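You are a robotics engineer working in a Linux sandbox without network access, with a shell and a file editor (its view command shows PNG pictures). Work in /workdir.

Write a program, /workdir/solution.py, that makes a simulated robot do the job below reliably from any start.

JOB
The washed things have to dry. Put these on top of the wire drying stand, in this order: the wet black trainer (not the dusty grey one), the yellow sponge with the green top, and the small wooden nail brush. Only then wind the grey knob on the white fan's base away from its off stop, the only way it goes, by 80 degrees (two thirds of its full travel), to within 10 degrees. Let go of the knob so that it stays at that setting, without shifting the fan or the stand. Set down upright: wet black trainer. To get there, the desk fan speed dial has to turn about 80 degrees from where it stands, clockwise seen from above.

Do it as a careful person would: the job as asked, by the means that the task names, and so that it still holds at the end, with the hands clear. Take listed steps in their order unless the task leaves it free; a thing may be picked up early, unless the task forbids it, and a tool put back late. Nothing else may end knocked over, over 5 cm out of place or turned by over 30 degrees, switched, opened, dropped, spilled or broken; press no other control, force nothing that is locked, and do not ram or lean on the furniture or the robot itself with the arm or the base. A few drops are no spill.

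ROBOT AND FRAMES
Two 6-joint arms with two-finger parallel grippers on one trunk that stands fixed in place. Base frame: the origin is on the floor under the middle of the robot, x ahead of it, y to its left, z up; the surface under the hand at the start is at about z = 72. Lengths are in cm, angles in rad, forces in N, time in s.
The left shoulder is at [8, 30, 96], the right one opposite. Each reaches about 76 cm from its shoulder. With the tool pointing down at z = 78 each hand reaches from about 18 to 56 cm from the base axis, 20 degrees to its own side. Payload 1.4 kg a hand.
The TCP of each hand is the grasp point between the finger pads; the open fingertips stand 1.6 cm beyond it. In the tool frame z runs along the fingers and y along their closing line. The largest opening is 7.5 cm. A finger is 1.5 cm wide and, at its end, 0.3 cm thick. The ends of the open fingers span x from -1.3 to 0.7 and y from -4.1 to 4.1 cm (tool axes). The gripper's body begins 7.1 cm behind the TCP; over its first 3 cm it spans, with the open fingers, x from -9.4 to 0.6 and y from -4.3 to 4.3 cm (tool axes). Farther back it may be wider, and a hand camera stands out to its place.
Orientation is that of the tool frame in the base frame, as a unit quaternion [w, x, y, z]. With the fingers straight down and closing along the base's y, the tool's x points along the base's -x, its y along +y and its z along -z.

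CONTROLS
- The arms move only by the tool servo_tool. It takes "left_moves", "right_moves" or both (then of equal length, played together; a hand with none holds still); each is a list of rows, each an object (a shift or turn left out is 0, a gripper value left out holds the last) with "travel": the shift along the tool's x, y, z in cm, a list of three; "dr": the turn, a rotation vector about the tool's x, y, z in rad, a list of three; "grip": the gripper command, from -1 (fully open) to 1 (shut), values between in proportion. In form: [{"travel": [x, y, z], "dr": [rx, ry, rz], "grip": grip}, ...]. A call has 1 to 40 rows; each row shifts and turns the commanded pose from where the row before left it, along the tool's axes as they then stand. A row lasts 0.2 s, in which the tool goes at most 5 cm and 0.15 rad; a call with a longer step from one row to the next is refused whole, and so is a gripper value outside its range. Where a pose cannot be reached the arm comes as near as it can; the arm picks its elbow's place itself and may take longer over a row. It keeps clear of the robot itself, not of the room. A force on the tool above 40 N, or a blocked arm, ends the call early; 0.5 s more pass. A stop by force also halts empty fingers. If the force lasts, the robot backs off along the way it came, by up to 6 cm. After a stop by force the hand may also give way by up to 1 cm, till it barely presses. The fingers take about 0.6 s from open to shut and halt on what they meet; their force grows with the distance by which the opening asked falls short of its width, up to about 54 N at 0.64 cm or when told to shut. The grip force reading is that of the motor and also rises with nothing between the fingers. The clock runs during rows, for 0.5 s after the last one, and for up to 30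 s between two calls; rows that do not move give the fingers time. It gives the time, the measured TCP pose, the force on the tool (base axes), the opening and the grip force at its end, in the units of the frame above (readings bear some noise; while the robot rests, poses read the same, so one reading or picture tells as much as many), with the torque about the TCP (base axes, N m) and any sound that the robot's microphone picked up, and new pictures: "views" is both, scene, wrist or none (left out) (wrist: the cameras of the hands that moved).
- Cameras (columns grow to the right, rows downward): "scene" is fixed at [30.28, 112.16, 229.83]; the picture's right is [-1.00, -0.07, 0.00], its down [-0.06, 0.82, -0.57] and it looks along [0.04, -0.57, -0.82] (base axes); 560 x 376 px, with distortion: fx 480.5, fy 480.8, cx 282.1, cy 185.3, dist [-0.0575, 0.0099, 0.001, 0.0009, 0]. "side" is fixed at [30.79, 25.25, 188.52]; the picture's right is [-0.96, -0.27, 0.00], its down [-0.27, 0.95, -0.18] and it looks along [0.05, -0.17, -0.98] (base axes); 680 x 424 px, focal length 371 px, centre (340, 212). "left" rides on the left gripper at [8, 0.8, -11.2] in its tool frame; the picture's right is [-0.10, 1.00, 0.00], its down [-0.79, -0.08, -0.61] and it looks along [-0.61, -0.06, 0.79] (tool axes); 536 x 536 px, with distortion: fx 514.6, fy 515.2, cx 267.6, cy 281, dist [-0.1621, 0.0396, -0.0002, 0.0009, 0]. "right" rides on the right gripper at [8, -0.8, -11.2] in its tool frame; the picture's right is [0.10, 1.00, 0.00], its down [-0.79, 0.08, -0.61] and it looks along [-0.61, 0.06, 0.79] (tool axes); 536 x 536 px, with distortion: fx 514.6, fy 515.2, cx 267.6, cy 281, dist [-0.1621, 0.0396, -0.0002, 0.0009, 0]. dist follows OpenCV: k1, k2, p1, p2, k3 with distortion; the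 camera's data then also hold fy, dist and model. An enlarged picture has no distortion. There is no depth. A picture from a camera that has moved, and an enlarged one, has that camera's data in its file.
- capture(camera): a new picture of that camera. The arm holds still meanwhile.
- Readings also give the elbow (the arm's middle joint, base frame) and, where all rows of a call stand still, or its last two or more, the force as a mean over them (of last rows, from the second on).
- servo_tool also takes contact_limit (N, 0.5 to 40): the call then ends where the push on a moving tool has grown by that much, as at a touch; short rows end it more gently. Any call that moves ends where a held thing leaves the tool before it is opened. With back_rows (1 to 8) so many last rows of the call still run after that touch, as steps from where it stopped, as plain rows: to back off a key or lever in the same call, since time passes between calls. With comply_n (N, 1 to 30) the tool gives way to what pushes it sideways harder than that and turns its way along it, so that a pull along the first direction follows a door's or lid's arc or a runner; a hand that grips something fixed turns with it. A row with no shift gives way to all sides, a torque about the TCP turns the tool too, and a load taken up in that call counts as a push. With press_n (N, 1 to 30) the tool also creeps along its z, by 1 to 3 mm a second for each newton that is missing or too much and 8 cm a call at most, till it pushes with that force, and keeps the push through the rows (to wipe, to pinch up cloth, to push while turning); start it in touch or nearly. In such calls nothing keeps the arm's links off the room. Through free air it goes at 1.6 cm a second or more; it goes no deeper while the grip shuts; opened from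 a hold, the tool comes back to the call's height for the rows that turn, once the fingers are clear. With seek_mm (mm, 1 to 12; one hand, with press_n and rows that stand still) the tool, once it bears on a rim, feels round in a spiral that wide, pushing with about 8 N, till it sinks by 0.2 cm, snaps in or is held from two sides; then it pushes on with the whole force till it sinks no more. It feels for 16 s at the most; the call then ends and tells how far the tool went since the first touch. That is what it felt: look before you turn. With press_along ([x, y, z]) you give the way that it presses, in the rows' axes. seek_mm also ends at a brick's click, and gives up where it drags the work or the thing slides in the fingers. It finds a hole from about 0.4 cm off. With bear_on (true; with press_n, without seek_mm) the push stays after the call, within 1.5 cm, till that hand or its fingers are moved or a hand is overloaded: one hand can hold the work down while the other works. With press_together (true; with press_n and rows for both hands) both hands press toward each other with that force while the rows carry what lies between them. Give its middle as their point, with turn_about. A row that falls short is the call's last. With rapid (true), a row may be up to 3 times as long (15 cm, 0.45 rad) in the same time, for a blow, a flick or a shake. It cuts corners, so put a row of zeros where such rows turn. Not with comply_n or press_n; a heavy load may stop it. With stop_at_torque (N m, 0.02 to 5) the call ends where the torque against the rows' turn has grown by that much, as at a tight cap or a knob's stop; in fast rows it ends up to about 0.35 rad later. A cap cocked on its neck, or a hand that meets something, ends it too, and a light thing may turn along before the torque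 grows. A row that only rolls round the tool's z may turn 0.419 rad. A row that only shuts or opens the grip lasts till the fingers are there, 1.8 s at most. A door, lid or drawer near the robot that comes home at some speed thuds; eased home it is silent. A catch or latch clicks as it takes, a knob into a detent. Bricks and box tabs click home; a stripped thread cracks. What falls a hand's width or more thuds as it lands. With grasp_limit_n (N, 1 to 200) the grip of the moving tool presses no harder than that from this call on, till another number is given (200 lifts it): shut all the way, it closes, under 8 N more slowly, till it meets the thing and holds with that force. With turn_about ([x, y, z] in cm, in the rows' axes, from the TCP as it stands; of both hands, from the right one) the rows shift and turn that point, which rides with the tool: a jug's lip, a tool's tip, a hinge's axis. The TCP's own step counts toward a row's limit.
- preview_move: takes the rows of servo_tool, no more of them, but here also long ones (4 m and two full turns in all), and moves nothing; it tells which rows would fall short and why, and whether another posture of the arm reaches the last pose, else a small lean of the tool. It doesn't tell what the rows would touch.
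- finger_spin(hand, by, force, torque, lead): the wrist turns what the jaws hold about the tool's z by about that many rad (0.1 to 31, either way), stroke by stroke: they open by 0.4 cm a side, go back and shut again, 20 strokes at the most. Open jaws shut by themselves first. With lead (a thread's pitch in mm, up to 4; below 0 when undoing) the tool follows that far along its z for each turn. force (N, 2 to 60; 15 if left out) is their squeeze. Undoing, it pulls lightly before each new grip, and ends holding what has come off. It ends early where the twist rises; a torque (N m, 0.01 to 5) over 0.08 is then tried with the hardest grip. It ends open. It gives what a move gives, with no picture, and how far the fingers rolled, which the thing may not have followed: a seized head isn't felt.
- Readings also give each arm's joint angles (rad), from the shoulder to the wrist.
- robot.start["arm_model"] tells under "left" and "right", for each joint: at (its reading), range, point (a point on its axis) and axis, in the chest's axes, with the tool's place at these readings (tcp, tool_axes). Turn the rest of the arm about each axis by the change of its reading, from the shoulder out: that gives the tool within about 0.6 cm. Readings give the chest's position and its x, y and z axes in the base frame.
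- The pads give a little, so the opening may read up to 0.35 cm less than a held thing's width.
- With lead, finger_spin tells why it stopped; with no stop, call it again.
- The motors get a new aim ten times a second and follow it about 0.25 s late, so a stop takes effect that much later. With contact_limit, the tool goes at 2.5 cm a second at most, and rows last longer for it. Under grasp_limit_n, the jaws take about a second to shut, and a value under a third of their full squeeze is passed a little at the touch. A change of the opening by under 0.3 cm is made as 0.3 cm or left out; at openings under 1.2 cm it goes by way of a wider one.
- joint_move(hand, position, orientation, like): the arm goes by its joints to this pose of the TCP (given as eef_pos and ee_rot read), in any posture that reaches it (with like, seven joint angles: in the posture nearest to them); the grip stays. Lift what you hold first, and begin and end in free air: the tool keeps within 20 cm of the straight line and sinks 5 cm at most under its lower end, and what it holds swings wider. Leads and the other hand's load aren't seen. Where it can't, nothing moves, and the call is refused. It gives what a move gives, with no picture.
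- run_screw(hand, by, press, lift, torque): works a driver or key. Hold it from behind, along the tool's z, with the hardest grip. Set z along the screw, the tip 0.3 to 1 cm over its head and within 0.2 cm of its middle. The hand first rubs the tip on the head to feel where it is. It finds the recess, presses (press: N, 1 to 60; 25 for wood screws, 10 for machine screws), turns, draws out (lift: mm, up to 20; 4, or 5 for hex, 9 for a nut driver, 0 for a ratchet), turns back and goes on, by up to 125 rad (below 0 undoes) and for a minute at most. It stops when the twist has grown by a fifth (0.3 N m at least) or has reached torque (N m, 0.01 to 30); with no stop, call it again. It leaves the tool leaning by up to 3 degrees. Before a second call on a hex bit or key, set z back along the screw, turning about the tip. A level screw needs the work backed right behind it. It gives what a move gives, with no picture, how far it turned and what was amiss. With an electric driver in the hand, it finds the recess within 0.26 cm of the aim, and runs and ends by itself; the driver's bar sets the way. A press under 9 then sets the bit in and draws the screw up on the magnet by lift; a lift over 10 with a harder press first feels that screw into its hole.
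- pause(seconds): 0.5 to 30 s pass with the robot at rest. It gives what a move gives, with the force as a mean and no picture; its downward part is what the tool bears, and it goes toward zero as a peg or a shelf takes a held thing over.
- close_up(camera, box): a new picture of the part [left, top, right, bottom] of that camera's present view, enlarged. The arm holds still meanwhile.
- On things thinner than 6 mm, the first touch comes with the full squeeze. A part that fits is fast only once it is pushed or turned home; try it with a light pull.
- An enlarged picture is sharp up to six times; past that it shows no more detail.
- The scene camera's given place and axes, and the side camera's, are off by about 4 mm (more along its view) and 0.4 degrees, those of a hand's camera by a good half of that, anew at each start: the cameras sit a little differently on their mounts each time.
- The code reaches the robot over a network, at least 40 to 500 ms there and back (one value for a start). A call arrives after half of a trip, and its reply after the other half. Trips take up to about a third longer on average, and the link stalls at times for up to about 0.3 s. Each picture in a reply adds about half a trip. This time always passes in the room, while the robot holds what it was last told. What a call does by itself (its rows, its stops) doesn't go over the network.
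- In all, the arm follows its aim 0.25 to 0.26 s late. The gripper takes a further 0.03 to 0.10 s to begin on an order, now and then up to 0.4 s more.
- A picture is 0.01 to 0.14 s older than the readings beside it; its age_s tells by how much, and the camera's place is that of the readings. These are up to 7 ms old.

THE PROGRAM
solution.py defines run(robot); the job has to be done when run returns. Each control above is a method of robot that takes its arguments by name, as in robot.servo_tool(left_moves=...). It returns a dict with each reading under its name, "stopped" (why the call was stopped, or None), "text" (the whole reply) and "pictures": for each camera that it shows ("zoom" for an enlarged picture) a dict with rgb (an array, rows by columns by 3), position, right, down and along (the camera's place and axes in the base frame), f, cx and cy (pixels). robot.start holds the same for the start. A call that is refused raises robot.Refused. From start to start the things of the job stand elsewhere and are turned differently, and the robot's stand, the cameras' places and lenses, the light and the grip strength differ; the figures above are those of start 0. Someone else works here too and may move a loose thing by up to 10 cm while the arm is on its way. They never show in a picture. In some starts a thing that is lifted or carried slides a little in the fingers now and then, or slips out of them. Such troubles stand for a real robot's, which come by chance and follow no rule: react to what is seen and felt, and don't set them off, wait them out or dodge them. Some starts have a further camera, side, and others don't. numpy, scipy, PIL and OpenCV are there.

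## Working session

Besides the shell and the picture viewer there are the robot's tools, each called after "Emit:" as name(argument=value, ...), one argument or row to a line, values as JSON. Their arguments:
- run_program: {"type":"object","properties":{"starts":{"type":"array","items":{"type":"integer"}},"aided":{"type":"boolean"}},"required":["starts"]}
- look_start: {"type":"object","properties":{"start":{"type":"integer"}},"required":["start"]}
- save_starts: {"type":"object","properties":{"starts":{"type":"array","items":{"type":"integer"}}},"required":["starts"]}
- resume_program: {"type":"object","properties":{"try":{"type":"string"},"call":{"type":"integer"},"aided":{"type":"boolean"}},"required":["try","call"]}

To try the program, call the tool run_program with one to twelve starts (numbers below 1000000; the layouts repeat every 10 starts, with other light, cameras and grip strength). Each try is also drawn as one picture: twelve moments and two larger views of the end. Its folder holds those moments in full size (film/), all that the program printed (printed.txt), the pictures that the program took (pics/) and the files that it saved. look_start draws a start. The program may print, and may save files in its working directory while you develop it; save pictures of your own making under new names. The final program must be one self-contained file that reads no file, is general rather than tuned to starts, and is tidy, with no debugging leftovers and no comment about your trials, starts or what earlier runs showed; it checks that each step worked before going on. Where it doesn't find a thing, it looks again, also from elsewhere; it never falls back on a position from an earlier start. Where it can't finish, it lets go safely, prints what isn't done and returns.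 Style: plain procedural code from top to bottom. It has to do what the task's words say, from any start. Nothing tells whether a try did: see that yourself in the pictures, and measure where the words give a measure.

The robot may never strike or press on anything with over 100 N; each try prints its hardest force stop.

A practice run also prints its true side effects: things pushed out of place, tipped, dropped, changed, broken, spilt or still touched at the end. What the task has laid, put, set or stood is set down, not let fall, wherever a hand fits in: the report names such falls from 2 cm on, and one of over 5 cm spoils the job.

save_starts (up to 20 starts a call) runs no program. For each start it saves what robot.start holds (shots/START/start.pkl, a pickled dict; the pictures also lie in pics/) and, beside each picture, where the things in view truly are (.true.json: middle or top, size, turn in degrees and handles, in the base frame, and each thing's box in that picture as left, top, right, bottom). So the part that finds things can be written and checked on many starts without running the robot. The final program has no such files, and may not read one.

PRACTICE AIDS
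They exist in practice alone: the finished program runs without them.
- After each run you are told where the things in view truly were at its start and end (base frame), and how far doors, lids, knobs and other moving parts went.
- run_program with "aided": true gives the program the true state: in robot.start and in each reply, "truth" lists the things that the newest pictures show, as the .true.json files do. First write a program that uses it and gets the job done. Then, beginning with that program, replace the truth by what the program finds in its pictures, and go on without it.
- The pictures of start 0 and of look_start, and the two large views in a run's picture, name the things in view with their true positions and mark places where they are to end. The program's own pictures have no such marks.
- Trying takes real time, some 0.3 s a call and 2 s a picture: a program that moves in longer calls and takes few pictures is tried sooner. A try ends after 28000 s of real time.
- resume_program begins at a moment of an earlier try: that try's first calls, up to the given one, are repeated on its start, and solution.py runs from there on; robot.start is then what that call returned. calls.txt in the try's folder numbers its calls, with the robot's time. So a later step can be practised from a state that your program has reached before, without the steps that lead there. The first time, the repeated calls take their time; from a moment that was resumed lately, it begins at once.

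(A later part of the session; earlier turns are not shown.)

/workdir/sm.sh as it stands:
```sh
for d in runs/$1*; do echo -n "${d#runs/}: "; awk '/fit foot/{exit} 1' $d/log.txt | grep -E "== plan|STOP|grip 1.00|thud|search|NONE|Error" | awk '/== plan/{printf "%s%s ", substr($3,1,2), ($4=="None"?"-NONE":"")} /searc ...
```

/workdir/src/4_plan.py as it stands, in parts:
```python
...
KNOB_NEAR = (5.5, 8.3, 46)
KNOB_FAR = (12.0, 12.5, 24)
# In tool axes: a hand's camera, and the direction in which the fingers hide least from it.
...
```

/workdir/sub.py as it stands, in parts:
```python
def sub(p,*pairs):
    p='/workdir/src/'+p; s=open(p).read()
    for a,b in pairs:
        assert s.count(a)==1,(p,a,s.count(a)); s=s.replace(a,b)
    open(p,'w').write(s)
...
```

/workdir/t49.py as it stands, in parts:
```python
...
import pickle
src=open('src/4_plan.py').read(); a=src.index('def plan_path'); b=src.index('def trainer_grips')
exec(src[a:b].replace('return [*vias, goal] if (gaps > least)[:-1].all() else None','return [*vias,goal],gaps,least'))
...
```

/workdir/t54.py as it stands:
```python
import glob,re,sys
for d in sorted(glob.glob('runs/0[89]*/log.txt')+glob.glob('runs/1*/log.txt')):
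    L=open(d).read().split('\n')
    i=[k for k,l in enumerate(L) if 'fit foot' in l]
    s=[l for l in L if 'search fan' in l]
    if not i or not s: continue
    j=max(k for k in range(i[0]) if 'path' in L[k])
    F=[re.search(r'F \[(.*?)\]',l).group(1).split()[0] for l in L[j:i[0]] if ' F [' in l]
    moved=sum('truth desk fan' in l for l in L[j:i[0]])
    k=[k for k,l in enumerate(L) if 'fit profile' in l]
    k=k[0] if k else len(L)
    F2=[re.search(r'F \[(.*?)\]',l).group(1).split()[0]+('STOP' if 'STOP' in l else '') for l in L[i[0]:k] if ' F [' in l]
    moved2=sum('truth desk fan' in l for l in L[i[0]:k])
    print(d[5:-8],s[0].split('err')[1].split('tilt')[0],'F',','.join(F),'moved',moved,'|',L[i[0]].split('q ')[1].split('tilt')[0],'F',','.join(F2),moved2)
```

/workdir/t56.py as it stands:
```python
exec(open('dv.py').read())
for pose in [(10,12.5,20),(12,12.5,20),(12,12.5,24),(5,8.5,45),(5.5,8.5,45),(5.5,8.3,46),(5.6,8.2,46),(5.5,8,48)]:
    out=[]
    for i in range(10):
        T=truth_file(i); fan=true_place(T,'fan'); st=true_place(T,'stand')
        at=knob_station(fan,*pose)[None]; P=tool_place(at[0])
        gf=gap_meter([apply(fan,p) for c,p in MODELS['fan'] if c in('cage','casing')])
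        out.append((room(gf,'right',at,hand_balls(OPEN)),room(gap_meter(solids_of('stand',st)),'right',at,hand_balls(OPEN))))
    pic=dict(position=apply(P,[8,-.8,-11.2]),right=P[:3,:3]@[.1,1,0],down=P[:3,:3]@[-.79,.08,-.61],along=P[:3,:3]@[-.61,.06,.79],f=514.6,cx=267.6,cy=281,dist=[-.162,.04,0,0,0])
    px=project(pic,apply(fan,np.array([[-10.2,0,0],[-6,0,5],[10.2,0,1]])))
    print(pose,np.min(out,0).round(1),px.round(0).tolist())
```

```bash
cd /workdir && bash sm.sh 113; python3 t54.py | grep ^113 | cut -c1-190; for s in 320 330; do echo "=== $s"; awk '/fit foot/{f=1} f' runs/113_start$s/log.txt | cut -c1-170; done
```

```text
113_start320: sf.74 ss.73 st.61 ss.65 sb.69 tr (0.9) (0.86) sp (5.02) (0.0) br (3.74) |0.7/0.0|74.0/79.0|80.0/84.2
113_start330: sf.81 ss.84 st.63 ss.76 sb.71 tr (0.84) (0.84) sp (5.02) (0.0) br (3.74) |0.2/0.0|65.4/67.0|57.8/59.9|78.1/79.9
113_start331: sf.80 ss.85 st.60 ss.59 sb.66 tr (0.77) (0.77) sp (5.0) (0.0) br (3.72) |0.0/0.0|76.0/78.5
113_start332: sf.81 ss.80 st.67 ss.71 sb.64 tr (1.38) (0.78) sp (5.08) (0.0) br (3.59) |-2.5/0.0|77.7/78.7
113_start333: sf.87 ss.89 st.74 ss.79 sb.63 tr (0.74) (0.74) sp (5.23) (0.0) br sb.61 br (3.62) |-2.7/0.0|76.9/78.9
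113_start334: sf.87 ss.88 st.66 ss.77 sb.74 tr (0.92) (0.9) sp (5.59) (0.0) br (3.57) |-1.0/0.0|76.6/78.6
113_start335: sf.87 ss.86 st.76 ss.75 sb.66 tr (0.95) (0.95) sp (5.34) (0.0) br (3.6) |-1.9/0.0|77.4/79.5
113_start336: sf.78 ss.78 st.79 ss.63 sb.79 tr (0.93) (0.9) sp (5.37) (0.0) br (3.74) |-0.4/0.0|78.4/78.6
113_start337: sf.83 ss.80 st.62 ss.79 sb.78 tr (0.97) (0.92) sp (5.35) (0.06) br (3.58) |-1.8/0.0|77.3/79.7
113_start338: sf.89 ss.88 st.70 ss.82 sb.67 tr (0.58) (0.58) sp (5.34) (0.0) br (3.62) |-2.9/0.0|77.5/78.2
113_start339: sf.83 ss.60 st.72 ss.57 sb.83 tr (0.65) (0.65) sp (5.6) (0.0) br (3.58) |-1.9/0.0|75.5/79.1
113_start346: sf.75 ss.78 st.75 ss.66 sb.69 tr (0.67) (0.67) sp (5.5) (0.0) br (3.74) |0.3/0.0|78.3/80.4
113_start320  [-0.  -1.6  0.  -9. ]  F -11,-4 moved 0 | 0.86 up [-1.  4.] moved 4.8 err [0.4 0.6 1.1 4. ]  F 0,-3,0 0
113_start330  [-0.3 -0.8  0.  -7.1]  F -9 moved 0 | 0.84 up [-1.  4.] moved 4.3 err [0.2 0.9 1.3 4.8]  F -6,-4,0,2 0
113_start331  [ 0.  -1.   0.  -6.8]  F -10 moved 0 | 0.82 up [-2.  2.] moved 3.2 err [0.1 0.5 1.  0.7]  F -7,-4,1,0 0
113_start332  [-0.4 -1.2  0.  -5.2]  F -12 moved 0 | 0.79 up [-1.  0.] moved 1.9 err [-0.6  0.1  0.5 -2.4]  F -10,-4,0,0 0
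113_start333  [-0.8 -0.1  0.  -4.6]  F -10 moved 0 | 0.81 up [-2.  2.] moved 2.3 err [ 0.3  0.5  0.5 -0.5]  F -7,-3,2,3 0
113_start334  [-0.4 -0.1  0.  -4.9]  F -7 moved 0 | 0.83 up [-2.  1.] moved 3.3 err [1.1 1.  0.7 2.5]  F -4,-2,0,-1,-1 0
113_start335  [-0.3 -0.7  0.  -6.1]  F -10 moved 0 | 0.86 up [-0.  3.] moved 2.6 err [-0.3  0.5  0.9  0.1]  F -7,-5,0,-1 0
113_start336  [ 0.  -0.4  0.  -5.5]  F -8 moved 0 | 0.74 up [2. 0.] moved 1.9 err [-0.8 -0.2 -0.8 -1.7]  F -7,-2,0 0
113_start337  [-0.  -0.1  0.  -4.6]  F -12 moved 0 | 0.82 up [-3.  2.] moved 2.1 err [ 1.  -0.1  0.7 -1. ]  F -9,-10,-2,4,-1 0
113_start338  [ 0.3 -0.3  0.  -4.3]  F -8 moved 0 | 0.79 up [-0.  1.] moved 1.3 err [-0.  -1.3 -0.5 -3.8]  F -7,-4,2,1 0
113_start339  [-0.2 -1.1  0.  -6.4]  F -9 moved 0 | 0.83 up [-1.  3.] moved 3.0 err [0.5 0.1 0.7 0.5]  F -8,-3,-2 0
113_start346  [-0.4 -1.3  0.  -4.4]  F -7 moved 0 | 0.77 up [2. 0.] moved 2.0 err [-0.6 -0.2 -1.  -1.8]  F -6,-1,2 0
=== 320
   fit foot #35 q 0.86 up [-1.  4.] moved 4.8 err [0.4 0.6 1.1 4. ] tilt None
   fit knob #37 q 0.90 up [-1.  4.] moved 0.4 err [-0.1  0.4  1.   3.3] tilt None
   READ 0.7 true 0.0
   path 48.5 -19.1 89.4 -37.4 -1.0 43.9 > 49.6 -22.1 88.1 -34.4 -2.3 44.1 > 56.9 -24.1 80.8 -35.1 -3.2 49.0
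 237.7 r n10  56.6 -23.9 80.8 -35.4 -3.3 49.1 w 7.46 F [0 0 2]  
   fit foot #38 q 0.44 up [0. 6.] moved 1.6 err [-0.3 -0.3  1.2  1.8] tilt None
 240.7 r n1 grip -0.44 56.8 -24.0 80.8 -35.4 -3.3 49.1 w 5.54 F [-3  0  1]  
 243.1 r n8  57.9 -26.5 79.4 -26.0 -5.2 66.4 w 5.54 F [0 1 3]  
   fit profile #40 q 0.20 up [0. 6.] moved 0.7 err [-0.9 -0.5  0.4  1.2] tilt None
   fit fingers #40 q 0.46 up [ 46. -25.] moved 0.5 
   sight [-0.11  0.05 -0.45] dark 0.60
 248.6 r n6  59.4 -27.7 77.7 -25.3 -5.6 66.5 w 5.54 F [-7  0  5]  
 249.8 r n1  59.8 -27.5 78.0 -25.0 -5.0 66.9 w 5.54 F [-4  0  4]  
 251.0 r n2  60.3 -27.9 77.3 -23.1 -5.4 66.5 w 5.54 F [-5  1  4]  
 254.5 r n1 grip 1.00 60.5 -27.8 77.2 -22.7 -4.4 66.5 w 3.1 F [-1  1  1]  
      truth desk fan speed dial [61.3, -28.2, 76.7]   16.4
 258.6 r n16  60.5 -27.6 77.3 -42.6 -5.0 67.8 w 3.08 F [-7 -1  4]  
 259.8 r n1 grip -0.44 60.6 -27.5 77.5 -42.8 -4.3 68.3 w 5.39 F [-3 -1  3]  
 263.1 r n12  60.8 -28.0 76.9 -23.1 -5.5 67.4 w 5.39 F [ 3  1 -1]  
 264.4 r n2  60.2 -28.0 77.0 -22.6 -5.5 66.1 w 5.39 F [ 1  1 -4]  
      truth desk fan speed dial [61.3, -28.2, 76.7]   14.9
 266.8 r n1 grip 1.00 60.2 -27.7 77.0 -22.0 -5.0 65.7 w 3.15 F [2 0 0]  
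      truth desk fan speed dial [61.3, -28.2, 76.7]   35.6
 270.9 r n16  60.1 -27.3 77.2 -41.9 -4.4 66.0 w 3.12 F [-3  0  0]  
 272.3 r n1 grip -0.44 60.2 -27.6 77.5 -43.0 -4.4 67.2 w 5.43 F [-3 -1  3]  
 275.5 r n12  60.2 -27.9 77.0 -22.9 -5.7 65.6 w 5.43 F [ 4  2 -3]  
 276.7 r n2  60.4 -27.9 77.3 -22.7 -5.0 66.4 w 5.43 F [-1  0 -1]  
      truth desk fan speed dial [61.3, -28.2, 76.7]   34.4
 279.4 r n1 grip 1.00 60.4 -27.8 77.3 -22.2 -4.9 66.4 w 3.1 F [2 1 0]  
      truth desk fan speed dial [61.3, -28.2, 76.7]   54.4
 283.5 r n16  60.2 -27.4 77.4 -41.6 -4.4 67.0 w 3.1 F [-9 -2  3]  
      truth desk fan speed dial [61.3, -28.2, 76.7]   60.6
 284.8 r n1 grip -0.44 60.4 -27.8 77.8 -42.8 -4.3 68.1 w 5.39 F [-4  0  1]  
 288.1 r n12  60.4 -27.9 77.2 -22.6 -5.3 66.3 w 5.39 F [ 5  1 -2]  
      truth desk fan speed dial [61.3, -28.2, 76.7]   59.2
 290.7 r n1 grip 1.00 60.4 -27.8 77.3 -22.1 -4.8 66.4 w 3.17 F [2 1 0]  
      truth desk fan speed dial [61.3, -28.2, 76.7]   78.8
 294.7 r n16  60.3 -27.4 77.4 -41.8 -4.6 67.3 w 3.17 F [-3  0  0]  
 296.4 r n1 grip -0.44 60.3 -27.5 77.6 -42.4 -4.4 67.8 w 5.37 F [-3  0  1]  
 297.4 r n1 grip -0.44 60.3 -27.5 77.6 -42.4 -4.4 67.8 w 5.37 F [-3 -1  0]  
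 301.0 r n14  58.0 -26.8 78.6 -26.3 -5.2 67.0 w 5.37 F [ 5  0 -3]  
 303.4 r n8  56.3 -24.7 80.4 -38.1 -5.0 49.3 w 5.37 F [-2 -1  0]  
 304.7 r n1 grip -1.00 56.3 -24.7 80.4 -37.9 -4.7 49.0 w 7.48 F [0 0 0]  
   path 48.9 -22.4 88.8 -28.3 -4.7 41.4 > 50.5 -24.4 86.9 -35.4 -4.7 35.6 > 51.4 -20.2 84.2 -37.4 -4.7 27.0
 307.7 r n8  51.6 -20.2 84.9 -37.5 -4.2 27.7 w 7.48 F [ 0 -1  0]  
 308.7 r n1  51.5 -20.1 84.4 -37.2 -4.3 26.8 w 7.48 F [-3 -1  1]  
   fit foot #41 q 0.75 up [-0.  4.] moved 1.5 err [0.2 0.8 1.3 3.1] tilt None
   fit knob #43 q 0.90 up [-3.  4.] moved 0.8 err [-0.3  0.8  1.2  8.1] tilt None
   READ 74.0 true 79.0
   path 50.3 -24.9 87.1 -35.7 -4.3 36.2 > 48.2 -23.9 87.8 -33.2 -3.9 42.2 > 56.8 -23.8 81.0 -36.0 -3.5 48.8
 317.6 r n7  56.3 -23.4 80.6 -35.5 -3.4 47.8 w 7.48 F [-8 -2  2]  
 318.6 r n1  57.0 -23.8 81.2 -36.3 -3.4 49.1 w 7.48 F [-1  0  1]  
   fit foot #44 q 0.45 up [2. 5.] moved 1.6 err [-0.9  0.   1.5  1.5] tilt None
 321.6 r n1 grip -0.44 57.0 -23.9 81.2 -36.3 -4.0 49.3 w 5.57 F [-2  0  0]  
 323.8 r n7  57.7 -26.1 80.2 -26.1 -5.1 65.2 w 5.57 F [0 1 1]  
 324.9 r n1  57.1 -26.1 79.6 -25.2 -5.7 64.3 w 5.57 F [0 1 1]  
   fit profile #46 q 0.15 up [2. 5.] moved 0.9 err [-1.2 -0.4  0.5  6.5] tilt None
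   fit fingers #46 q 0.46 up [ 46. -24.] moved 0.5 
   sight [ 0.4   0.1  -0.87] dark 0.47
 330.3 r n7  59.3 -27.5 77.9 -25.6 -5.8 65.2 w 5.57 F [-3 -1  3]  
 331.3 r n1  59.7 -27.5 78.0 -25.7 -5.5 65.7 w 5.57 F [-3  0  3]  
 332.9 r n4  60.4 -27.9 78.0 -30.3 -5.4 67.4 w 5.57 F [-12   0   4]  
      truth desk fan speed dial [61.3, -28.2, 76.8]   79.0
 334.0 r n1  60.5 -27.9 78.0 -30.7 -5.3 67.0 w 5.57 F [-13   0   6]  
      truth desk fan speed dial [61.3, -28.2, 76.7]   79.0
 335.1 r n1  60.6 -27.9 76.9 -28.8 -5.2 65.2 w 5.57 F [-4  0  3]  
      truth desk fan speed dial [61.3, -28.1, 76.7]   79.5
 338.0 r n1 grip 1.00 60.8 -27.8 77.0 -28.9 -4.2 65.1 w 3.12 F [-5  1  3]  
      truth desk fan speed dial [61.3, -28.1, 76.7]   84.2
 340.5 r n8  60.7 -27.7 77.0 -35.3 -4.7 65.3 w 3.12 F [-6 -1  5]  
 341.7 r n1 grip -0.44 60.8 -27.6 77.0 -35.2 -4.9 65.2 w 5.43 F [-5 -2  2]  
 342.8 r n1 grip -0.44 60.8 -27.6 77.0 -35.2 -4.9 65.2 w 5.43 F [-4 -1  3]  
 345.7 r n10  57.5 -26.7 77.7 -25.7 -6.4 63.5 w 5.43 F [ 5  1 -4]  
 348.2 r n8  56.2 -24.7 80.6 -38.0 -5.9 48.1 w 5.43 F [-2 -1 -1]  
 349.5 r n1 grip -1.00 56.1 -24.7 80.6 -38.1 -5.9 47.7 w 7.5 F [-2  0 -1]  
   path 48.8 -22.4 88.2 -26.3 -5.6 39.3 > 50.9 -23.8 86.4 -33.7 -5.3 32.2 > 51.5 -20.1 84.5 -37.6 -5.3 25.8
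 352.3 r n8  51.6 -20.0 85.2 -37.5 -4.6 26.7 w 7.5 F [-7 -3 -1]  
 353.4 r n1  51.6 -19.9 84.6 -37.3 -5.2 25.7 w 7.5 F [-8 -4  0]  
   fit foot #47 q 0.80 up [-0.  4.] moved 2.0 err [0.2 0.8 1.4 4.1] tilt None
   fit knob #49 q 0.88 up [-2.  4.] moved 0.5 err [-0.3  0.7  1.2  8.2] tilt None
   READ 80.0 true 84.2
   path 27.2 -30.1 98.6 -15.1 -2.6 17.1 > 23.3 -31.8 99.6 -12.8 0.0 15.6 > 21.0 -33.0 100.0 -10.0 0.0 15.0
 362.2 r n13  21.0 -32.9 99.8 -10.3 -0.2 15.1 w 7.5 F [3 2 3]  
cpu 60.024257868
=== 330
   fit foot #34 q 0.84 up [-1.  4.] moved 4.3 err [0.2 0.9 1.3 4.8] tilt None
   fit knob #36 q 0.92 up [-1.  4.] moved 0.5 err [-0.4  0.7  1.2  4.6] tilt None
   READ 0.2 true 0.0
   path 47.6 -20.8 88.5 -30.1 0.5 39.8 > 48.5 -22.5 88.0 -31.3 -1.3 43.5 > 56.6 -24.0 80.9 -34.4 -3.1 49.3
 188.6 r n9  56.2 -23.7 80.8 -34.0 -3.3 48.7 w 7.48 F [-6 -2  1]  
   fit foot #37 q 0.46 up [1. 5.] moved 1.7 err [-0.7 -0.1  1.2  3.2] tilt None
 190.9 r n1 grip -0.44 56.2 -23.8 80.7 -34.2 -3.5 48.8 w 5.28 F [-4 -2  1]  
 193.1 r n8  57.8 -26.4 79.9 -24.4 -5.0 66.1 w 5.28 F [0 1 2]  
 193.8 r n1  57.2 -26.5 79.4 -24.3 -5.4 66.1 w 5.28 F [2 1 4]  
   fit profile #39 q 0.17 up [1. 5.] moved 0.7 err [-1.3 -0.4  0.3  3. ] tilt None
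   fit fingers #39 q 0.49 up [ 47. -24.] moved 0.3 
   sight [-0.37  0.05 -0.64] dark 0.52
 198.2 r n6  58.5 -27.4 77.4 -23.7 -5.5 65.7 w 5.28 F [-3  1  2]  
 198.9 r n1  59.3 -27.3 78.0 -23.8 -5.0 66.7 w 5.28 F [-4 -1  2]  
 200.1 r n3  59.6 -27.7 77.1 -21.9 -5.7 65.9 w 5.28 F [-4  0  3]  
 203.0 r n1 grip 1.00 59.8 -27.5 77.2 -21.4 -5.1 66.2 w 3.12 F [-1  1  2]  
      truth desk fan speed dial [61.3, -28.2, 76.7]   19.3
 206.7 r n16  59.8 -27.0 77.3 -41.0 -4.9 67.9 w 3.12 F [-7  0  3]  
 207.7 r n1 grip -0.44 60.0 -27.2 77.3 -41.9 -4.4 68.2 w 5.43 F [-1  0  1]  
 210.6 r n12  60.1 -27.6 76.9 -22.1 -5.4 66.8 w 5.43 F [ 3  2 -2]  
 211.4 r n1  59.6 -27.7 77.0 -21.2 -5.5 66.1 w 5.43 F [ 5  1 -5]  
      truth desk fan speed dial [61.3, -28.2, 76.7]   17.0
 214.3 r n1 grip 1.00 59.6 -27.5 77.0 -20.5 -5.3 65.6 w 3.12 F [1 1 0]  
      truth desk fan speed dial [61.3, -28.2, 76.7]   36.1
 218.0 r n16  59.6 -26.9 77.0 -39.7 -4.5 66.2 w 3.12 F [-10  -2   3]  
 219.0 r n1 grip -0.44 59.6 -27.3 77.4 -41.1 -4.7 67.1 w 5.41 F [-4 -1  1]  
 221.9 r n12  59.6 -27.8 77.0 -21.5 -5.4 65.7 w 5.41 F [ 1  2 -2]  
      truth desk fan speed dial [61.3, -28.2, 76.7]   34.3
 224.3 r n1 grip 1.00 59.6 -27.5 76.9 -20.7 -5.2 65.8 w 3.12 F [3 1 1]  
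      truth desk fan speed dial [61.3, -28.2, 76.7]   50.4
 228.1 r n16  59.6 -26.9 77.1 -40.0 -4.5 66.4 w 3.08 F [-6  0  0]  
 229.0 r n1 grip -0.44 59.5 -27.2 77.3 -41.1 -4.9 67.0 w 5.39 F [-4 -1  2]  
 232.0 r n12  59.6 -27.6 77.0 -21.3 -5.5 65.8 w 5.39 F [ 2  2 -1]  
      truth desk fan speed dial [61.3, -28.2, 76.7]   49.9
 234.3 r n1 grip 1.00 59.7 -27.5 77.0 -20.7 -5.3 65.9 w 3.12 F [4 2 1]  
      truth desk fan speed dial [61.3, -28.2, 76.7]   68.9
 238.2 r n16  59.6 -26.9 77.1 -39.5 -4.8 66.1 w 3.15 F [-6 -2  3]  
 239.1 r n1 grip -0.44 59.5 -27.3 77.3 -41.1 -5.4 67.0 w 5.43 F [-2  0  2]  
 239.9 r n1 grip -0.44 59.6 -27.3 77.3 -41.1 -5.4 67.0 w 5.43 F [-2  0  2]  
 243.2 r n14  57.0 -26.8 78.1 -24.6 -5.4 65.6 w 5.43 F [ 6  1 -4]  
 245.4 r n8  55.5 -24.5 80.2 -36.9 -5.0 48.8 w 5.43 F [ 0 -2 -2]  
 246.3 r n1 grip -1.00 55.5 -24.5 80.2 -36.8 -5.1 48.6 w 7.5 F [ 0 -1 -2]  
   path 47.3 -25.0 87.0 -20.2 -5.0 42.3 > 50.0 -25.5 86.0 -29.6 -4.8 35.2 > 50.6 -20.1 84.2 -36.1 -4.8 26.6
 249.0 r n8  50.7 -20.2 85.2 -35.9 -4.2 27.4 w 7.5 F [-9 -4  0]  
 249.8 r n1  50.5 -20.1 84.2 -35.8 -4.8 26.3 w 7.5 F [-3  0  0]  
   fit foot #40 q 0.76 up [-1.  4.] moved 1.8 err [-0.1  1.   1.4  3.9] tilt None
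      truth desk fan speed dial [61.3, -28.2, 76.7]   68.0
      truth desk fan speed dial [61.3, -28.2, 76.7]   67.0
   fit knob #42 q 0.88 up [-2.  4.] moved 0.9 err [-0.6  1.   1.3  5.4] tilt None
   READ 65.4 true 67.0
   path 50.2 -25.8 86.8 -34.1 -4.8 39.8 > 48.2 -23.9 88.1 -29.7 -4.0 46.2 > 56.4 -23.8 81.0 -35.3 -3.1 49.2
      truth desk fan speed dial [61.3, -28.2, 76.7]   59.6
 257.1 r n9  56.3 -23.2 80.8 -34.8 -2.8 48.8 w 7.5 F [-9 -3  2]  
   fit foot #43 q 0.45 up [2. 6.] moved 2.4 err [-1.6  0.4  1.8 -0.5] tilt None
 259.2 r n1 grip -0.44 56.4 -23.3 80.9 -35.2 -2.7 49.0 w 5.39 F [-7 -2  1]  
 261.2 r n7  57.2 -25.1 80.3 -27.6 -5.5 64.9 w 5.39 F [0 0 4]  
 261.9 r n1  56.7 -25.3 80.0 -27.7 -5.9 64.6 w 5.39 F [1 1 1]  
   fit profile #45 q -0.01 up [2. 6.] moved 1.7 err [-0.4 -0.8  2.  -6.2] tilt None
   fit fingers #45 q 0.46 up [ 45. -26.] moved 0.5 
   sight [1.94 0.15 0.31] dark 0.12
 266.6 r n8  55.8 -24.1 81.6 -40.2 -6.3 48.6 w 5.39 F [ 0 -1 -1]  
 267.6 r n1 grip -1.00 55.6 -24.1 81.6 -40.3 -6.4 48.4 w 7.5 F [-5 -2  1]  
   path 48.1 -20.9 90.1 -33.2 -6.1 41.6 > 49.1 -20.7 91.1 -33.5 -5.8 37.8 > 51.0 -18.9 85.6 -39.7 -5.8 26.0
 270.3 r n8  50.9 -18.7 85.7 -39.1 -6.1 26.1 w 7.5 F [-9 -3 -1]  
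   fit foot #46 q 0.78 up [-0.  4.] moved 2.2 err [-0.1  0.8  1.6  3.5] tilt None
   fit knob #48 q 0.87 up [-2.  4.] moved 0.9 err [-0.5  0.7  1.4  5.5] tilt None
   READ 57.8 true 59.9
   path 49.4 -20.2 91.7 -39.8 -6.1 37.5 > 47.6 -18.6 92.0 -37.9 -4.8 42.3 > 56.5 -23.8 81.4 -35.7 -3.5 48.6
 278.3 r n9  56.2 -23.9 81.1 -36.1 -3.6 47.9 w 7.5 F [-3  0  3]  
   fit foot #49 q 0.47 up [2. 5.] moved 1.4 err [-1.2  0.3  1.4  2.5] tilt None
 280.3 r n1 grip -0.44 56.3 -23.8 81.2 -36.0 -3.5 48.1 w 5.39 F [-5 -2  1]  
 282.3 r n7  57.7 -25.6 80.1 -32.8 -3.9 64.9 w 5.39 F [1 0 2]  
 283.1 r n1  57.0 -25.8 79.7 -32.7 -5.1 64.9 w 5.39 F [1 0 2]  
   fit profile #51 q -0.00 up [2. 5.] moved 0.9 err [-1.5  0.   0.4  4.7] tilt None
   fit fingers #51 q 0.15 up [ 43. -30.] moved 0.5 
   sight [ 0.22  0.36 -0.88] dark 0.42
 286.9 r n7  58.9 -26.9 77.8 -32.4 -5.8 65.6 w 5.39 F [-3  0  3]  
 287.6 r n1  59.8 -26.9 78.1 -32.6 -4.7 66.2 w 5.39 F [-2  1  4]  
 288.4 r n1  59.7 -26.9 78.0 -32.6 -4.6 66.1 w 5.39 F [1 1 1]  
 290.2 r n6  60.0 -27.4 77.5 -26.8 -5.2 65.3 w 5.39 F [-3 -1  2]  
 292.5 r n1 grip 1.00 59.9 -27.4 77.4 -26.7 -5.3 65.0 w 3.17 F [-1  1  2]  
      truth desk fan speed dial [61.3, -28.2, 76.7]   70.6
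 294.7 r n8  59.9 -27.2 77.5 -37.6 -5.2 65.8 w 3.17 F [-4  0  2]  
 295.6 r n1 grip -0.44 60.0 -27.2 77.4 -37.9 -4.9 65.7 w 5.37 F [-4 -1  2]  
 297.8 r n8  60.1 -27.4 77.0 -27.0 -5.4 65.2 w 5.37 F [ 6  3 -3]  
      truth desk fan speed dial [61.3, -28.2, 76.7]   70.1
 300.1 r n1 grip 1.00 60.1 -27.5 77.0 -26.8 -5.2 65.1 w 3.15 F [2 2 0]  
      truth desk fan speed dial [61.3, -28.2, 76.7]   79.8
 302.3 r n8  60.0 -27.1 77.0 -36.8 -5.1 65.1 w 3.15 F [-5 -2  2]  
 303.2 r n1 grip -0.44 60.0 -27.4 77.3 -38.0 -5.2 65.8 w 5.46 F [-2 -2  2]  
 304.0 r n1 grip -0.44 60.0 -27.4 77.3 -38.0 -5.2 65.8 w 5.46 F [-3  0  2]  
 306.0 r n7  57.4 -25.9 78.1 -33.1 -5.4 64.3 w 5.46 F [ 2  0 -4]  
 308.0 r n7  55.8 -24.1 80.3 -36.9 -5.8 47.5 w 5.46 F [-4 -2 -2]  
 309.0 r n1 grip -1.00 55.8 -24.1 80.3 -36.7 -5.7 47.2 w 7.5 F [-1  0 -2]  
   path 49.6 -23.9 86.5 -31.1 -5.3 40.6 > 50.4 -24.5 86.0 -33.1 -4.9 37.5 > 51.1 -19.9 84.6 -36.6 -4.9 25.2
 311.2 r n6  51.4 -20.1 85.7 -37.1 -3.8 25.9 w 7.5 F [-8 -4  0]  
 312.2 r n2  51.2 -19.9 84.8 -36.6 -4.7 25.2 w 7.5 F [-7 -3  0]  
   fit foot #52 q 0.77 up [-1.  5.] moved 1.7 err [-0.1  0.9  1.4  3.7] tilt None
   fit knob #54 q 0.91 up [-1.  5.] moved 0.6 err [-0.7  0.9  1.3  5.3] tilt None
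   READ 78.1 true 79.9
   path 30.2 -28.7 96.5 -17.8 -2.3 17.5 > 25.1 -31.0 98.2 -13.6 0.0 16.2 > 21.0 -33.0 100.0 -10.0 0.0 15.0
 319.0 r n13  21.2 -32.9 99.6 -10.0 -0.5 14.5 w 7.5 F [2 2 0]  
cpu 64.628256466
```

```bash
cd /workdir && export OMP_NUM_THREADS=1 OPENBLAS_NUM_THREADS=1 && sed -i 's/^for pose in .*/for pose in [(10,12.5,20),(12,12.5,24),(12,14,21),(12,14,22),(11.5,14,22),(12,14.5,22),(11.5,14.5,22)]:/' t56.py && sed -i 's/print(pose,np.min(out,0).round(1),/cam=apply(np.linalg.inv(fan),pic["position"])-[-6,0,5.5]; print(pose,"elev %.0f dist %.1f"%(np.arctan2(cam[2],-cam[0])\/DEG,np.linalg.norm(cam)),min(arm_posture("right",knob_station(true_place(truth_file(i),"fan"),*pose)[None])[1][0] for i in range(10)).round(1),np.min(out,0).round(1),/' t56.py && python3 t56.py
```

```text
(10, 12.5, 20) elev 35 dist 26.0 1.5 [1.7 4.1] [[265.0, 123.0], [254.0, 253.0], [242.0, 328.0]]
(12, 12.5, 24) elev 30 dist 27.7 3.8 [4.6 2.7] [[264.0, 133.0], [253.0, 256.0], [243.0, 314.0]]
(12, 14, 21) elev 34 dist 28.5 2.6 [3.9 3.6] [[263.0, 128.0], [253.0, 247.0], [243.0, 317.0]]
(12, 14, 22) elev 34 dist 28.5 2.8 [4.1 3.6] [[264.0, 123.0], [254.0, 242.0], [243.0, 311.0]]
(11.5, 14, 22) elev 35 dist 28.1 2.5 [3.6 3.6] [[265.0, 116.0], [254.0, 237.0], [243.0, 308.0]]
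(12, 14.5, 22) elev 35 dist 28.8 2.7 [4. 4.] [[264.0, 117.0], [254.0, 235.0], [243.0, 305.0]]
(11.5, 14.5, 22) elev 35 dist 28.3 2.4 [3.5 4.1] [[265.0, 110.0], [255.0, 230.0], [244.0, 303.0]]
```

```bash
cd /workdir && python3 - <<'E'
from sub import *
sub('4_plan.py',("KNOB_FAR = (12.0, 12.5, 24)","KNOB_FAR = (12.0, 14.5, 22)"))
E
./build.sh dev
```

```text
1624 solution.py
```

Emit:
run_program(
  starts=[320,350,351,352,353,354,355,356,357,358,359,360],
  aided=true,
)

```text
start 320: the program ran to its end; ended at 349 s after 172 calls; force stops 0; side effects: none; picture: runs/114_start320/film.png
truly, at the start (base frame, cm): wet trainer middle [39.6, 39.9, 77.5], turned -78.0 degrees; wire drying stand top [57.4, 5.8, 84.8], turned -154.0 degrees; sponge middle [38.1, -32.7, 73.6]; nail brush middle [31.5, 12.0, 73.7], turned 63.0 degrees; desk fan speed dial middle [61.3, -28.2, 76.7], turned to 0.0 degrees (shut 0.0, open 120.0); desk fan vanes middle [63.5, -30.0, 98.5], turned to -0.6 degrees (shut 0.0, open 180.0); desk fan middle [66.7, -32.6, 91.9], turned -129.0 degrees; wire drying stand middle [57.4, 5.8, 78.4], turned -154.0 degrees
truly, at the end (base frame, cm): wet trainer middle [60.7, 8.2, 90.3], turned -35.0 degrees; wire drying stand top [57.4, 5.8, 84.8], turned -153.0 degrees; sponge middle [54.5, -3.4, 86.4]; nail brush middle [46.0, 5.6, 86.5], turned 134.0 degrees; desk fan speed dial middle [61.2, -28.2, 76.7], turned to 83.1 degrees (shut 0.0, open 120.0); desk fan vanes middle [63.5, -30.0, 98.5], turned to 190545.0 degrees (shut 0.0, open 180.0)
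truly, parts that move: desk fan speed dial turns from 0 (shut) to 120 (open) degrees: 0 at the start, 0 to 83.1 on the way, 83.1 at the end; desk fan vanes turns from 0 (shut) to 180 (open) degrees: -0.6 at the start, -0.6 to 190545 on the way, 190545 at the end
Done: trainer, sponge and brush are on the stand, and the knob is set.

start 350: the program ran to its end; ended at 336 s after 183 calls; force stops 0; side effects: none; picture: runs/114_start350/film.png
truly, at the start (base frame, cm): wet trainer middle [39.6, 39.9, 77.5], turned -78.0 degrees; wire drying stand top [57.4, 5.8, 84.8], turned -154.0 degrees; sponge middle [38.1, -32.7, 73.6]; nail brush middle [31.5, 12.0, 73.7], turned 63.0 degrees; desk fan speed dial middle [61.3, -28.2, 76.7], turned to 0.0 degrees (shut 0.0, open 120.0); desk fan vanes middle [63.5, -30.0, 98.5], turned to -0.6 degrees (shut 0.0, open 180.0); desk fan middle [66.7, -32.6, 91.9], turned -129.0 degrees; wire drying stand middle [57.4, 5.8, 78.4], turned -154.0 degrees
truly, at the end (base frame, cm): wet trainer middle [60.3, 9.4, 90.3], turned -33.0 degrees; wire drying stand top [57.4, 5.8, 84.8], turned -153.0 degrees; sponge middle [54.0, -2.1, 86.4]; nail brush middle [46.6, 3.9, 86.5], turned 89.0 degrees; desk fan speed dial middle [61.3, -28.2, 76.7], turned to 79.5 degrees (shut 0.0, open 120.0); desk fan vanes middle [63.5, -30.0, 98.5], turned to 88285.7 degrees (shut 0.0, open 180.0)
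truly, parts that move: desk fan speed dial turns from 0 (shut) to 120 (open) degrees: 0 at the start, 0 to 79.5 on the way, 79.5 at the end; desk fan vanes turns from 0 (shut) to 180 (open) degrees: -0.6 at the start, -0.6 to 88285.7 on the way, 88285.7 at the end
Done: trainer, sponge and brush are on the stand, and the knob is set.

start 351: the program ran to its end; ended at 270 s after 150 calls; force stops 0; side effects: none; picture: runs/114_start351/film.png
truly, at the start (base frame, cm): wet trainer middle [33.0, 32.4, 77.5], turned -66.0 degrees; wire drying stand top [58.2, 3.7, 84.8], turned -93.0 degrees; sponge middle [34.2, -17.0, 73.6]; nail brush middle [38.3, 10.6, 73.7], turned 118.0 degrees; desk fan speed dial middle [61.3, -28.2, 76.7], turned to 0.0 degrees (shut 0.0, open 120.0); desk fan vanes middle [63.5, -30.0, 98.5], turned to -0.6 degrees (shut 0.0, open 180.0); desk fan middle [66.7, -32.6, 91.9], turned -129.0 degrees; wire drying stand middle [58.2, 3.7, 78.4], turned -93.0 degrees
truly, at the end (base frame, cm): wet trainer middle [59.6, 10.0, 90.3], turned -50.0 degrees; wire drying stand top [58.7, 3.5, 84.8], turned -93.0 degrees; sponge middle [53.8, -5.0, 86.4]; nail brush middle [52.1, 4.5, 86.5], turned 151.0 degrees; desk fan speed dial middle [61.3, -28.1, 76.7], turned to 80.0 degrees (shut 0.0, open 120.0); desk fan vanes middle [63.5, -30.0, 98.5], turned to 83767.2 degrees (shut 0.0, open 180.0)
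truly, parts that move: desk fan speed dial turns from 0 (shut) to 120 (open) degrees: 0 at the start, 0 to 80 on the way, 80 at the end; desk fan vanes turns from 0 (shut) to 180 (open) degrees: -0.6 at the start, -0.6 to 83767.2 on the way, 83767.2 at the end
Done: trainer, sponge and brush are on the stand, and the knob is set.

start 352: the program ran to its end; ended at 263 s after 154 calls; force stops 0; side effects: none; picture: runs/114_start352/film.png
truly, at the start (base frame, cm): wet trainer middle [42.0, 41.7, 77.5], turned -95.0 degrees; wire drying stand top [60.4, 4.9, 84.8], turned -96.0 degrees; sponge middle [46.3, -22.0, 73.6]; nail brush middle [35.2, 1.8, 73.7], turned 12.0 degrees; desk fan speed dial middle [66.3, -28.2, 76.7], turned to 0.0 degrees (shut 0.0, open 120.0); desk fan vanes middle [68.5, -30.0, 98.5], turned to -0.6 degrees (shut 0.0, open 180.0); desk fan middle [71.7, -32.6, 91.9], turned -129.0 degrees; wire drying stand middle [60.4, 4.9, 78.4], turned -96.0 degrees
truly, at the end (base frame, cm): wet trainer middle [60.6, 14.9, 90.3], turned -22.0 degrees; wire drying stand top [60.4, 4.9, 84.8], turned -96.0 degrees; sponge middle [57.2, -3.4, 86.4]; nail brush middle [54.7, 5.6, 86.5], turned -44.0 degrees; desk fan speed dial middle [66.3, -28.2, 76.7], turned to 78.6 degrees (shut 0.0, open 120.0)
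truly, parts that move: desk fan speed dial turns from 0 (shut) to 120 (open) degrees: 0 at the start, 0 to 78.6 on the way, 78.6 at the end; desk fan vanes turns from 0 (shut) to 180 (open) degrees: -0.6 at the start, -0.6 to 60360.1 on the way, 60360.1 at the end
Done: trainer, sponge and brush are on the stand, and the knob is set.

start 353: the program ran to its end; ended at 288 s after 148 calls; force stops 0; side effects: none; picture: runs/114_start353/film.png
truly, at the start (base frame, cm): wet trainer middle [49.3, 30.1, 77.5], turned 180.0 degrees; wire drying stand top [58.8, 0.8, 84.8], turned -180.0 degrees; sponge middle [33.5, -22.6, 73.6]; nail brush middle [28.6, 0.5, 73.7], turned 42.0 degrees; desk fan speed dial middle [61.3, -28.2, 76.7], turned to 0.0 degrees (shut 0.0, open 120.0); desk fan vanes middle [63.5, -30.0, 98.5], turned to -0.6 degrees (shut 0.0, open 180.0); desk fan middle [66.7, -32.6, 91.9], turned -129.0 degrees; wire drying stand middle [58.8, 0.8, 78.4], turned -180.0 degrees
truly, at the end (base frame, cm): wet trainer middle [52.3, 8.9, 90.3], turned 147.0 degrees; wire drying stand top [58.8, 0.8, 84.8], turned -180.0 degrees; sponge middle [62.7, -6.5, 86.4]; nail brush middle [48.4, -5.6, 86.5], turned 60.0 degrees; desk fan speed dial middle [61.3, -28.2, 76.7], turned to 79.0 degrees (shut 0.0, open 120.0); desk fan vanes middle [63.5, -30.0, 98.5], turned to 89825.4 degrees (shut 0.0, open 180.0)
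truly, parts that move: desk fan speed dial turns from 0 (shut) to 120 (open) degrees: 0 at the start, 0 to 79 on the way, 79 at the end; desk fan vanes turns from 0 (shut) to 180 (open) degrees: -0.6 at the start, -0.6 to 89825.4 on the way, 89825.4 at the end
Done: trainer, sponge and brush are on the stand, and the knob is set.

start 354: the program ran to its end; ended at 283 s after 146 calls; force stops 0; side effects: none; picture: runs/114_start354/film.png
truly, at the start (base frame, cm): wet trainer middle [32.7, 36.1, 77.5], turned 26.0 degrees; wire drying stand top [53.4, -0.4, 84.8], turned 166.0 degrees; sponge middle [29.0, -14.1, 73.6]; nail brush middle [27.9, 9.2, 73.7], turned -127.0 degrees; desk fan speed dial middle [56.3, -33.2, 76.7], turned to 0.0 degrees (shut 0.0, open 120.0); desk fan vanes middle [58.5, -35.0, 98.5], turned to -0.6 degrees (shut 0.0, open 180.0); desk fan middle [61.7, -37.6, 91.9], turned -129.0 degrees; wire drying stand middle [53.4, -0.4, 78.4], turned 166.0 degrees; desk fan cord middle [76.3, -47.8, 73.2]
truly, at the end (base frame, cm): wet trainer middle [43.6, 4.7, 90.3], turned -97.0 degrees; wire drying stand top [53.4, -0.4, 84.8], turned 166.0 degrees; sponge middle [56.4, 3.9, 86.4]; nail brush middle [50.8, -8.7, 86.5], turned -172.0 degrees; desk fan speed dial middle [56.3, -33.1, 76.7], turned to 78.4 degrees (shut 0.0, open 120.0); desk fan vanes middle [58.5, -34.9, 98.5], turned to 100955.5 degrees (shut 0.0, open 180.0); desk fan middle [61.7, -37.6, 91.9], turned -129.0 degrees
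truly, parts that move: desk fan speed dial turns from 0 (shut) to 120 (open) degrees: 0 at the start, 0 to 78.4 on the way, 78.4 at the end; desk fan vanes turns from 0 (shut) to 180 (open) degrees: -0.6 at the start, -0.6 to 100956 on the way, 100956 at the end
Done: trainer, sponge and brush are on the stand, and the knob is set.

start 355: the program ran to its end; ended at 321 s after 167 calls; force stops 0; side effects: none; picture: runs/114_start355/film.png
truly, at the start (base frame, cm): wet trainer middle [51.5, 33.1, 77.5], turned -178.0 degrees; wire drying stand top [53.1, 4.3, 84.8], turned -80.0 degrees; sponge middle [38.5, -26.2, 73.6]; nail brush middle [29.2, 6.0, 73.7], turned 65.0 degrees; desk fan speed dial middle [61.3, -28.2, 76.7], turned to 0.0 degrees (shut 0.0, open 120.0); desk fan vanes middle [63.5, -30.0, 98.5], turned to -0.6 degrees (shut 0.0, open 180.0); desk fan middle [66.7, -32.6, 91.9], turned -129.0 degrees; wire drying stand middle [53.1, 4.3, 78.4], turned -80.0 degrees
truly, at the end (base frame, cm): wet trainer middle [51.1, 11.2, 90.3], turned 179.0 degrees; wire drying stand top [53.1, 4.3, 84.8], turned -80.0 degrees; sponge middle [59.0, -3.9, 86.4]; nail brush middle [46.3, -5.1, 86.5], turned 75.0 degrees; desk fan speed dial middle [61.3, -28.2, 76.7], turned to 79.3 degrees (shut 0.0, open 120.0); desk fan vanes middle [63.5, -30.0, 98.5], turned to 89774.9 degrees (shut 0.0, open 180.0)
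truly, parts that move: desk fan speed dial turns from 0 (shut) to 120 (open) degrees: 0 at the start, 0 to 79.3 on the way, 79.3 at the end; desk fan vanes turns from 0 (shut) to 180 (open) degrees: -0.6 at the start, -0.6 to 89774.9 on the way, 89774.9 at the end
Done: trainer, sponge and brush are on the stand, and the knob is set.

start 356: the program ran to its end; ended at 281 s after 148 calls; force stops 0; side effects: none; picture: runs/114_start356/film.png
truly, at the start (base frame, cm): wet trainer middle [53.0, 39.5, 77.5], turned 133.0 degrees; wire drying stand top [49.1, 2.7, 84.8], turned 91.0 degrees; sponge middle [29.5, -24.0, 73.6]; nail brush middle [29.2, 13.4, 73.7], turned -105.0 degrees; desk fan speed dial middle [61.3, -28.2, 76.7], turned to 0.0 degrees (shut 0.0, open 120.0); desk fan vanes middle [63.5, -30.0, 98.5], turned to -0.6 degrees (shut 0.0, open 180.0); desk fan middle [66.7, -32.6, 91.9], turned -129.0 degrees; wire drying stand middle [49.1, 2.7, 78.4], turned 91.0 degrees
truly, at the end (base frame, cm): wet trainer middle [41.0, 3.2, 90.3], turned 88.0 degrees; wire drying stand top [49.1, 2.7, 84.8], turned 91.0 degrees; sponge middle [54.6, -3.7, 86.4]; nail brush middle [55.4, 11.5, 86.5], turned -73.0 degrees; desk fan speed dial middle [61.3, -28.2, 76.7], turned to 78.1 degrees (shut 0.0, open 120.0); desk fan vanes middle [63.5, -30.0, 98.5], turned to 87200.3 degrees (shut 0.0, open 180.0)
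truly, parts that move: desk fan speed dial turns from 0 (shut) to 120 (open) degrees: 0 at the start, 0 to 78.1 on the way, 78.1 at the end; desk fan vanes turns from 0 (shut) to 180 (open) degrees: -0.6 at the start, -0.6 to 87200.3 on the way, 87200.3 at the end
Done: trainer, sponge and brush are on the stand, and the knob is set.

start 357: the program ran to its end; ended at 252 s after 145 calls; force stops 0; side effects: none; picture: runs/114_start357/film.png
truly, at the start (base frame, cm): wet trainer middle [43.2, 36.4, 77.5], turned 170.0 degrees; wire drying stand top [58.0, 5.5, 84.8], turned 83.0 degrees; sponge middle [44.2, -23.5, 73.6]; nail brush middle [36.4, 16.0, 73.7], turned 152.0 degrees; desk fan speed dial middle [66.3, -28.2, 76.7], turned to 0.0 degrees (shut 0.0, open 120.0); desk fan vanes middle [68.5, -30.0, 98.5], turned to -0.6 degrees (shut 0.0, open 180.0); wire drying stand middle [58.0, 5.5, 78.4], turned 83.0 degrees; desk fan middle [71.7, -32.6, 91.9], turned -129.0 degrees
truly, at the end (base frame, cm): wet trainer middle [55.5, 15.3, 90.3], turned 159.0 degrees; wire drying stand top [58.0, 5.5, 84.8], turned 83.0 degrees; sponge middle [57.2, -4.0, 86.4]; nail brush middle [52.5, 5.2, 86.5], turned -166.0 degrees; desk fan speed dial middle [66.3, -28.1, 76.7], turned to 78.8 degrees (shut 0.0, open 120.0)
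truly, parts that move: desk fan speed dial turns from 0 (shut) to 120 (open) degrees: 0 at the start, 0 to 78.8 on the way, 78.8 at the end; desk fan vanes turns from 0 (shut) to 180 (open) degrees: -0.6 at the start, -0.6 to 62557.4 on the way, 62557.4 at the end
Done: trainer, sponge and brush are on the stand, and the knob is set.

start 358: the program ran to its end; ended at 324 s after 149 calls; force stops 0; side effects: none; picture: runs/114_start358/film.png
truly, at the start (base frame, cm): wet trainer middle [36.9, 36.9, 77.5], turned 47.0 degrees; wire drying stand top [49.9, 3.6, 84.8], turned 176.0 degrees; sponge middle [30.0, -29.0, 73.6]; nail brush middle [24.9, 5.3, 73.7], turned 91.0 degrees; desk fan speed dial middle [56.3, -28.2, 76.7], turned to 0.0 degrees (shut 0.0, open 120.0); wire drying stand middle [49.9, 3.6, 78.4], turned 176.0 degrees; desk fan vanes middle [58.5, -30.0, 98.5], turned to -0.6 degrees (shut 0.0, open 180.0); desk fan middle [61.7, -32.6, 91.9], turned -129.0 degrees
truly, at the end (base frame, cm): wet trainer middle [50.7, 10.4, 90.3], turned -16.0 degrees; wire drying stand top [49.9, 3.6, 84.8], turned 177.0 degrees; sponge middle [44.8, -1.2, 86.4]; nail brush middle [55.3, -3.2, 86.5], turned 41.0 degrees; desk fan speed dial middle [56.3, -28.2, 76.7], turned to 78.9 degrees (shut 0.0, open 120.0); desk fan vanes middle [58.5, -30.0, 98.5], turned to 115489.7 degrees (shut 0.0, open 180.0); desk fan middle [61.7, -32.6, 91.9], turned -129.0 degrees
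truly, parts that move: desk fan speed dial turns from 0 (shut) to 120 (open) degrees: 0 at the start, 0 to 78.9 on the way, 78.9 at the end; desk fan vanes turns from 0 (shut) to 180 (open) degrees: -0.6 at the start, -0.6 to 115490 on the way, 115490 at the end
Done: trainer, sponge and brush are on the stand, and the knob is set.

start 359: the program ran to its end; ended at 303 s after 162 calls; force stops 0; side effects: none; picture: runs/114_start359/film.png
truly, at the start (base frame, cm): wet trainer middle [46.7, 40.6, 77.5], turned -136.0 degrees; wire drying stand top [51.6, 4.8, 84.8], turned 89.0 degrees; sponge middle [28.9, -14.9, 73.6]; nail brush middle [29.2, 14.9, 73.7], turned 52.0 degrees; desk fan speed dial middle [61.3, -28.2, 76.7], turned to 0.0 degrees (shut 0.0, open 120.0); desk fan vanes middle [63.5, -30.0, 98.5], turned to -0.6 degrees (shut 0.0, open 180.0); desk fan middle [66.7, -32.6, 91.9], turned -129.0 degrees; wire drying stand middle [51.6, 4.8, 78.4], turned 89.0 degrees
truly, at the end (base frame, cm): wet trainer middle [51.1, 11.8, 90.3], turned 153.0 degrees; wire drying stand top [51.6, 4.8, 84.8], turned 89.0 degrees; sponge middle [54.4, -2.3, 86.4]; nail brush middle [43.4, -0.1, 86.5], turned 97.0 degrees; desk fan speed dial middle [61.3, -28.2, 76.7], turned to 79.2 degrees (shut 0.0, open 120.0); desk fan vanes middle [63.5, -30.0, 98.5], turned to 82782.7 degrees (shut 0.0, open 180.0)
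truly, parts that move: desk fan speed dial turns from 0 (shut) to 120 (open) degrees: 0 at the start, 0 to 79.2 on the way, 79.2 at the end; desk fan vanes turns from 0 (shut) to 180 (open) degrees: -0.6 at the start, -0.6 to 82782.7 on the way, 82782.7 at the end
Done: trainer, sponge and brush are on the stand, and the knob is set.

start 360: the program ran to its end; ended at 272 s after 145 calls; force stops 0; side effects: none; picture: runs/114_start360/film.png
truly, at the start (base frame, cm): wet trainer middle [39.6, 39.9, 77.5], turned -78.0 degrees; wire drying stand top [57.4, 5.8, 84.8], turned -154.0 degrees; sponge middle [38.1, -32.7, 73.6]; nail brush middle [31.5, 12.0, 73.7], turned 63.0 degrees; desk fan speed dial middle [61.3, -28.2, 76.7], turned to 0.0 degrees (shut 0.0, open 120.0); desk fan vanes middle [63.5, -30.0, 98.5], turned to -0.6 degrees (shut 0.0, open 180.0); desk fan middle [66.7, -32.6, 91.9], turned -129.0 degrees; wire drying stand middle [57.4, 5.8, 78.4], turned -154.0 degrees
truly, at the end (base frame, cm): wet trainer middle [59.4, 8.9, 90.3], turned -35.0 degrees; wire drying stand top [57.4, 5.8, 84.8], turned -154.0 degrees; sponge middle [53.1, -3.1, 86.4]; nail brush middle [46.1, 6.1, 86.5], turned -31.0 degrees; desk fan speed dial middle [61.3, -28.2, 76.7], turned to 79.0 degrees (shut 0.0, open 120.0); desk fan vanes middle [63.5, -30.0, 98.5], turned to 88714.8 degrees (shut 0.0, open 180.0)
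truly, parts that move: desk fan speed dial turns from 0 (shut) to 120 (open) degrees: 0 at the start, 0 to 79 on the way, 79 at the end; desk fan vanes turns from 0 (shut) to 180 (open) degrees: -0.6 at the start, -0.6 to 88714.8 on the way, 88714.8 at the end
Done: trainer, sponge and brush are on the stand, and the knob is set.
```

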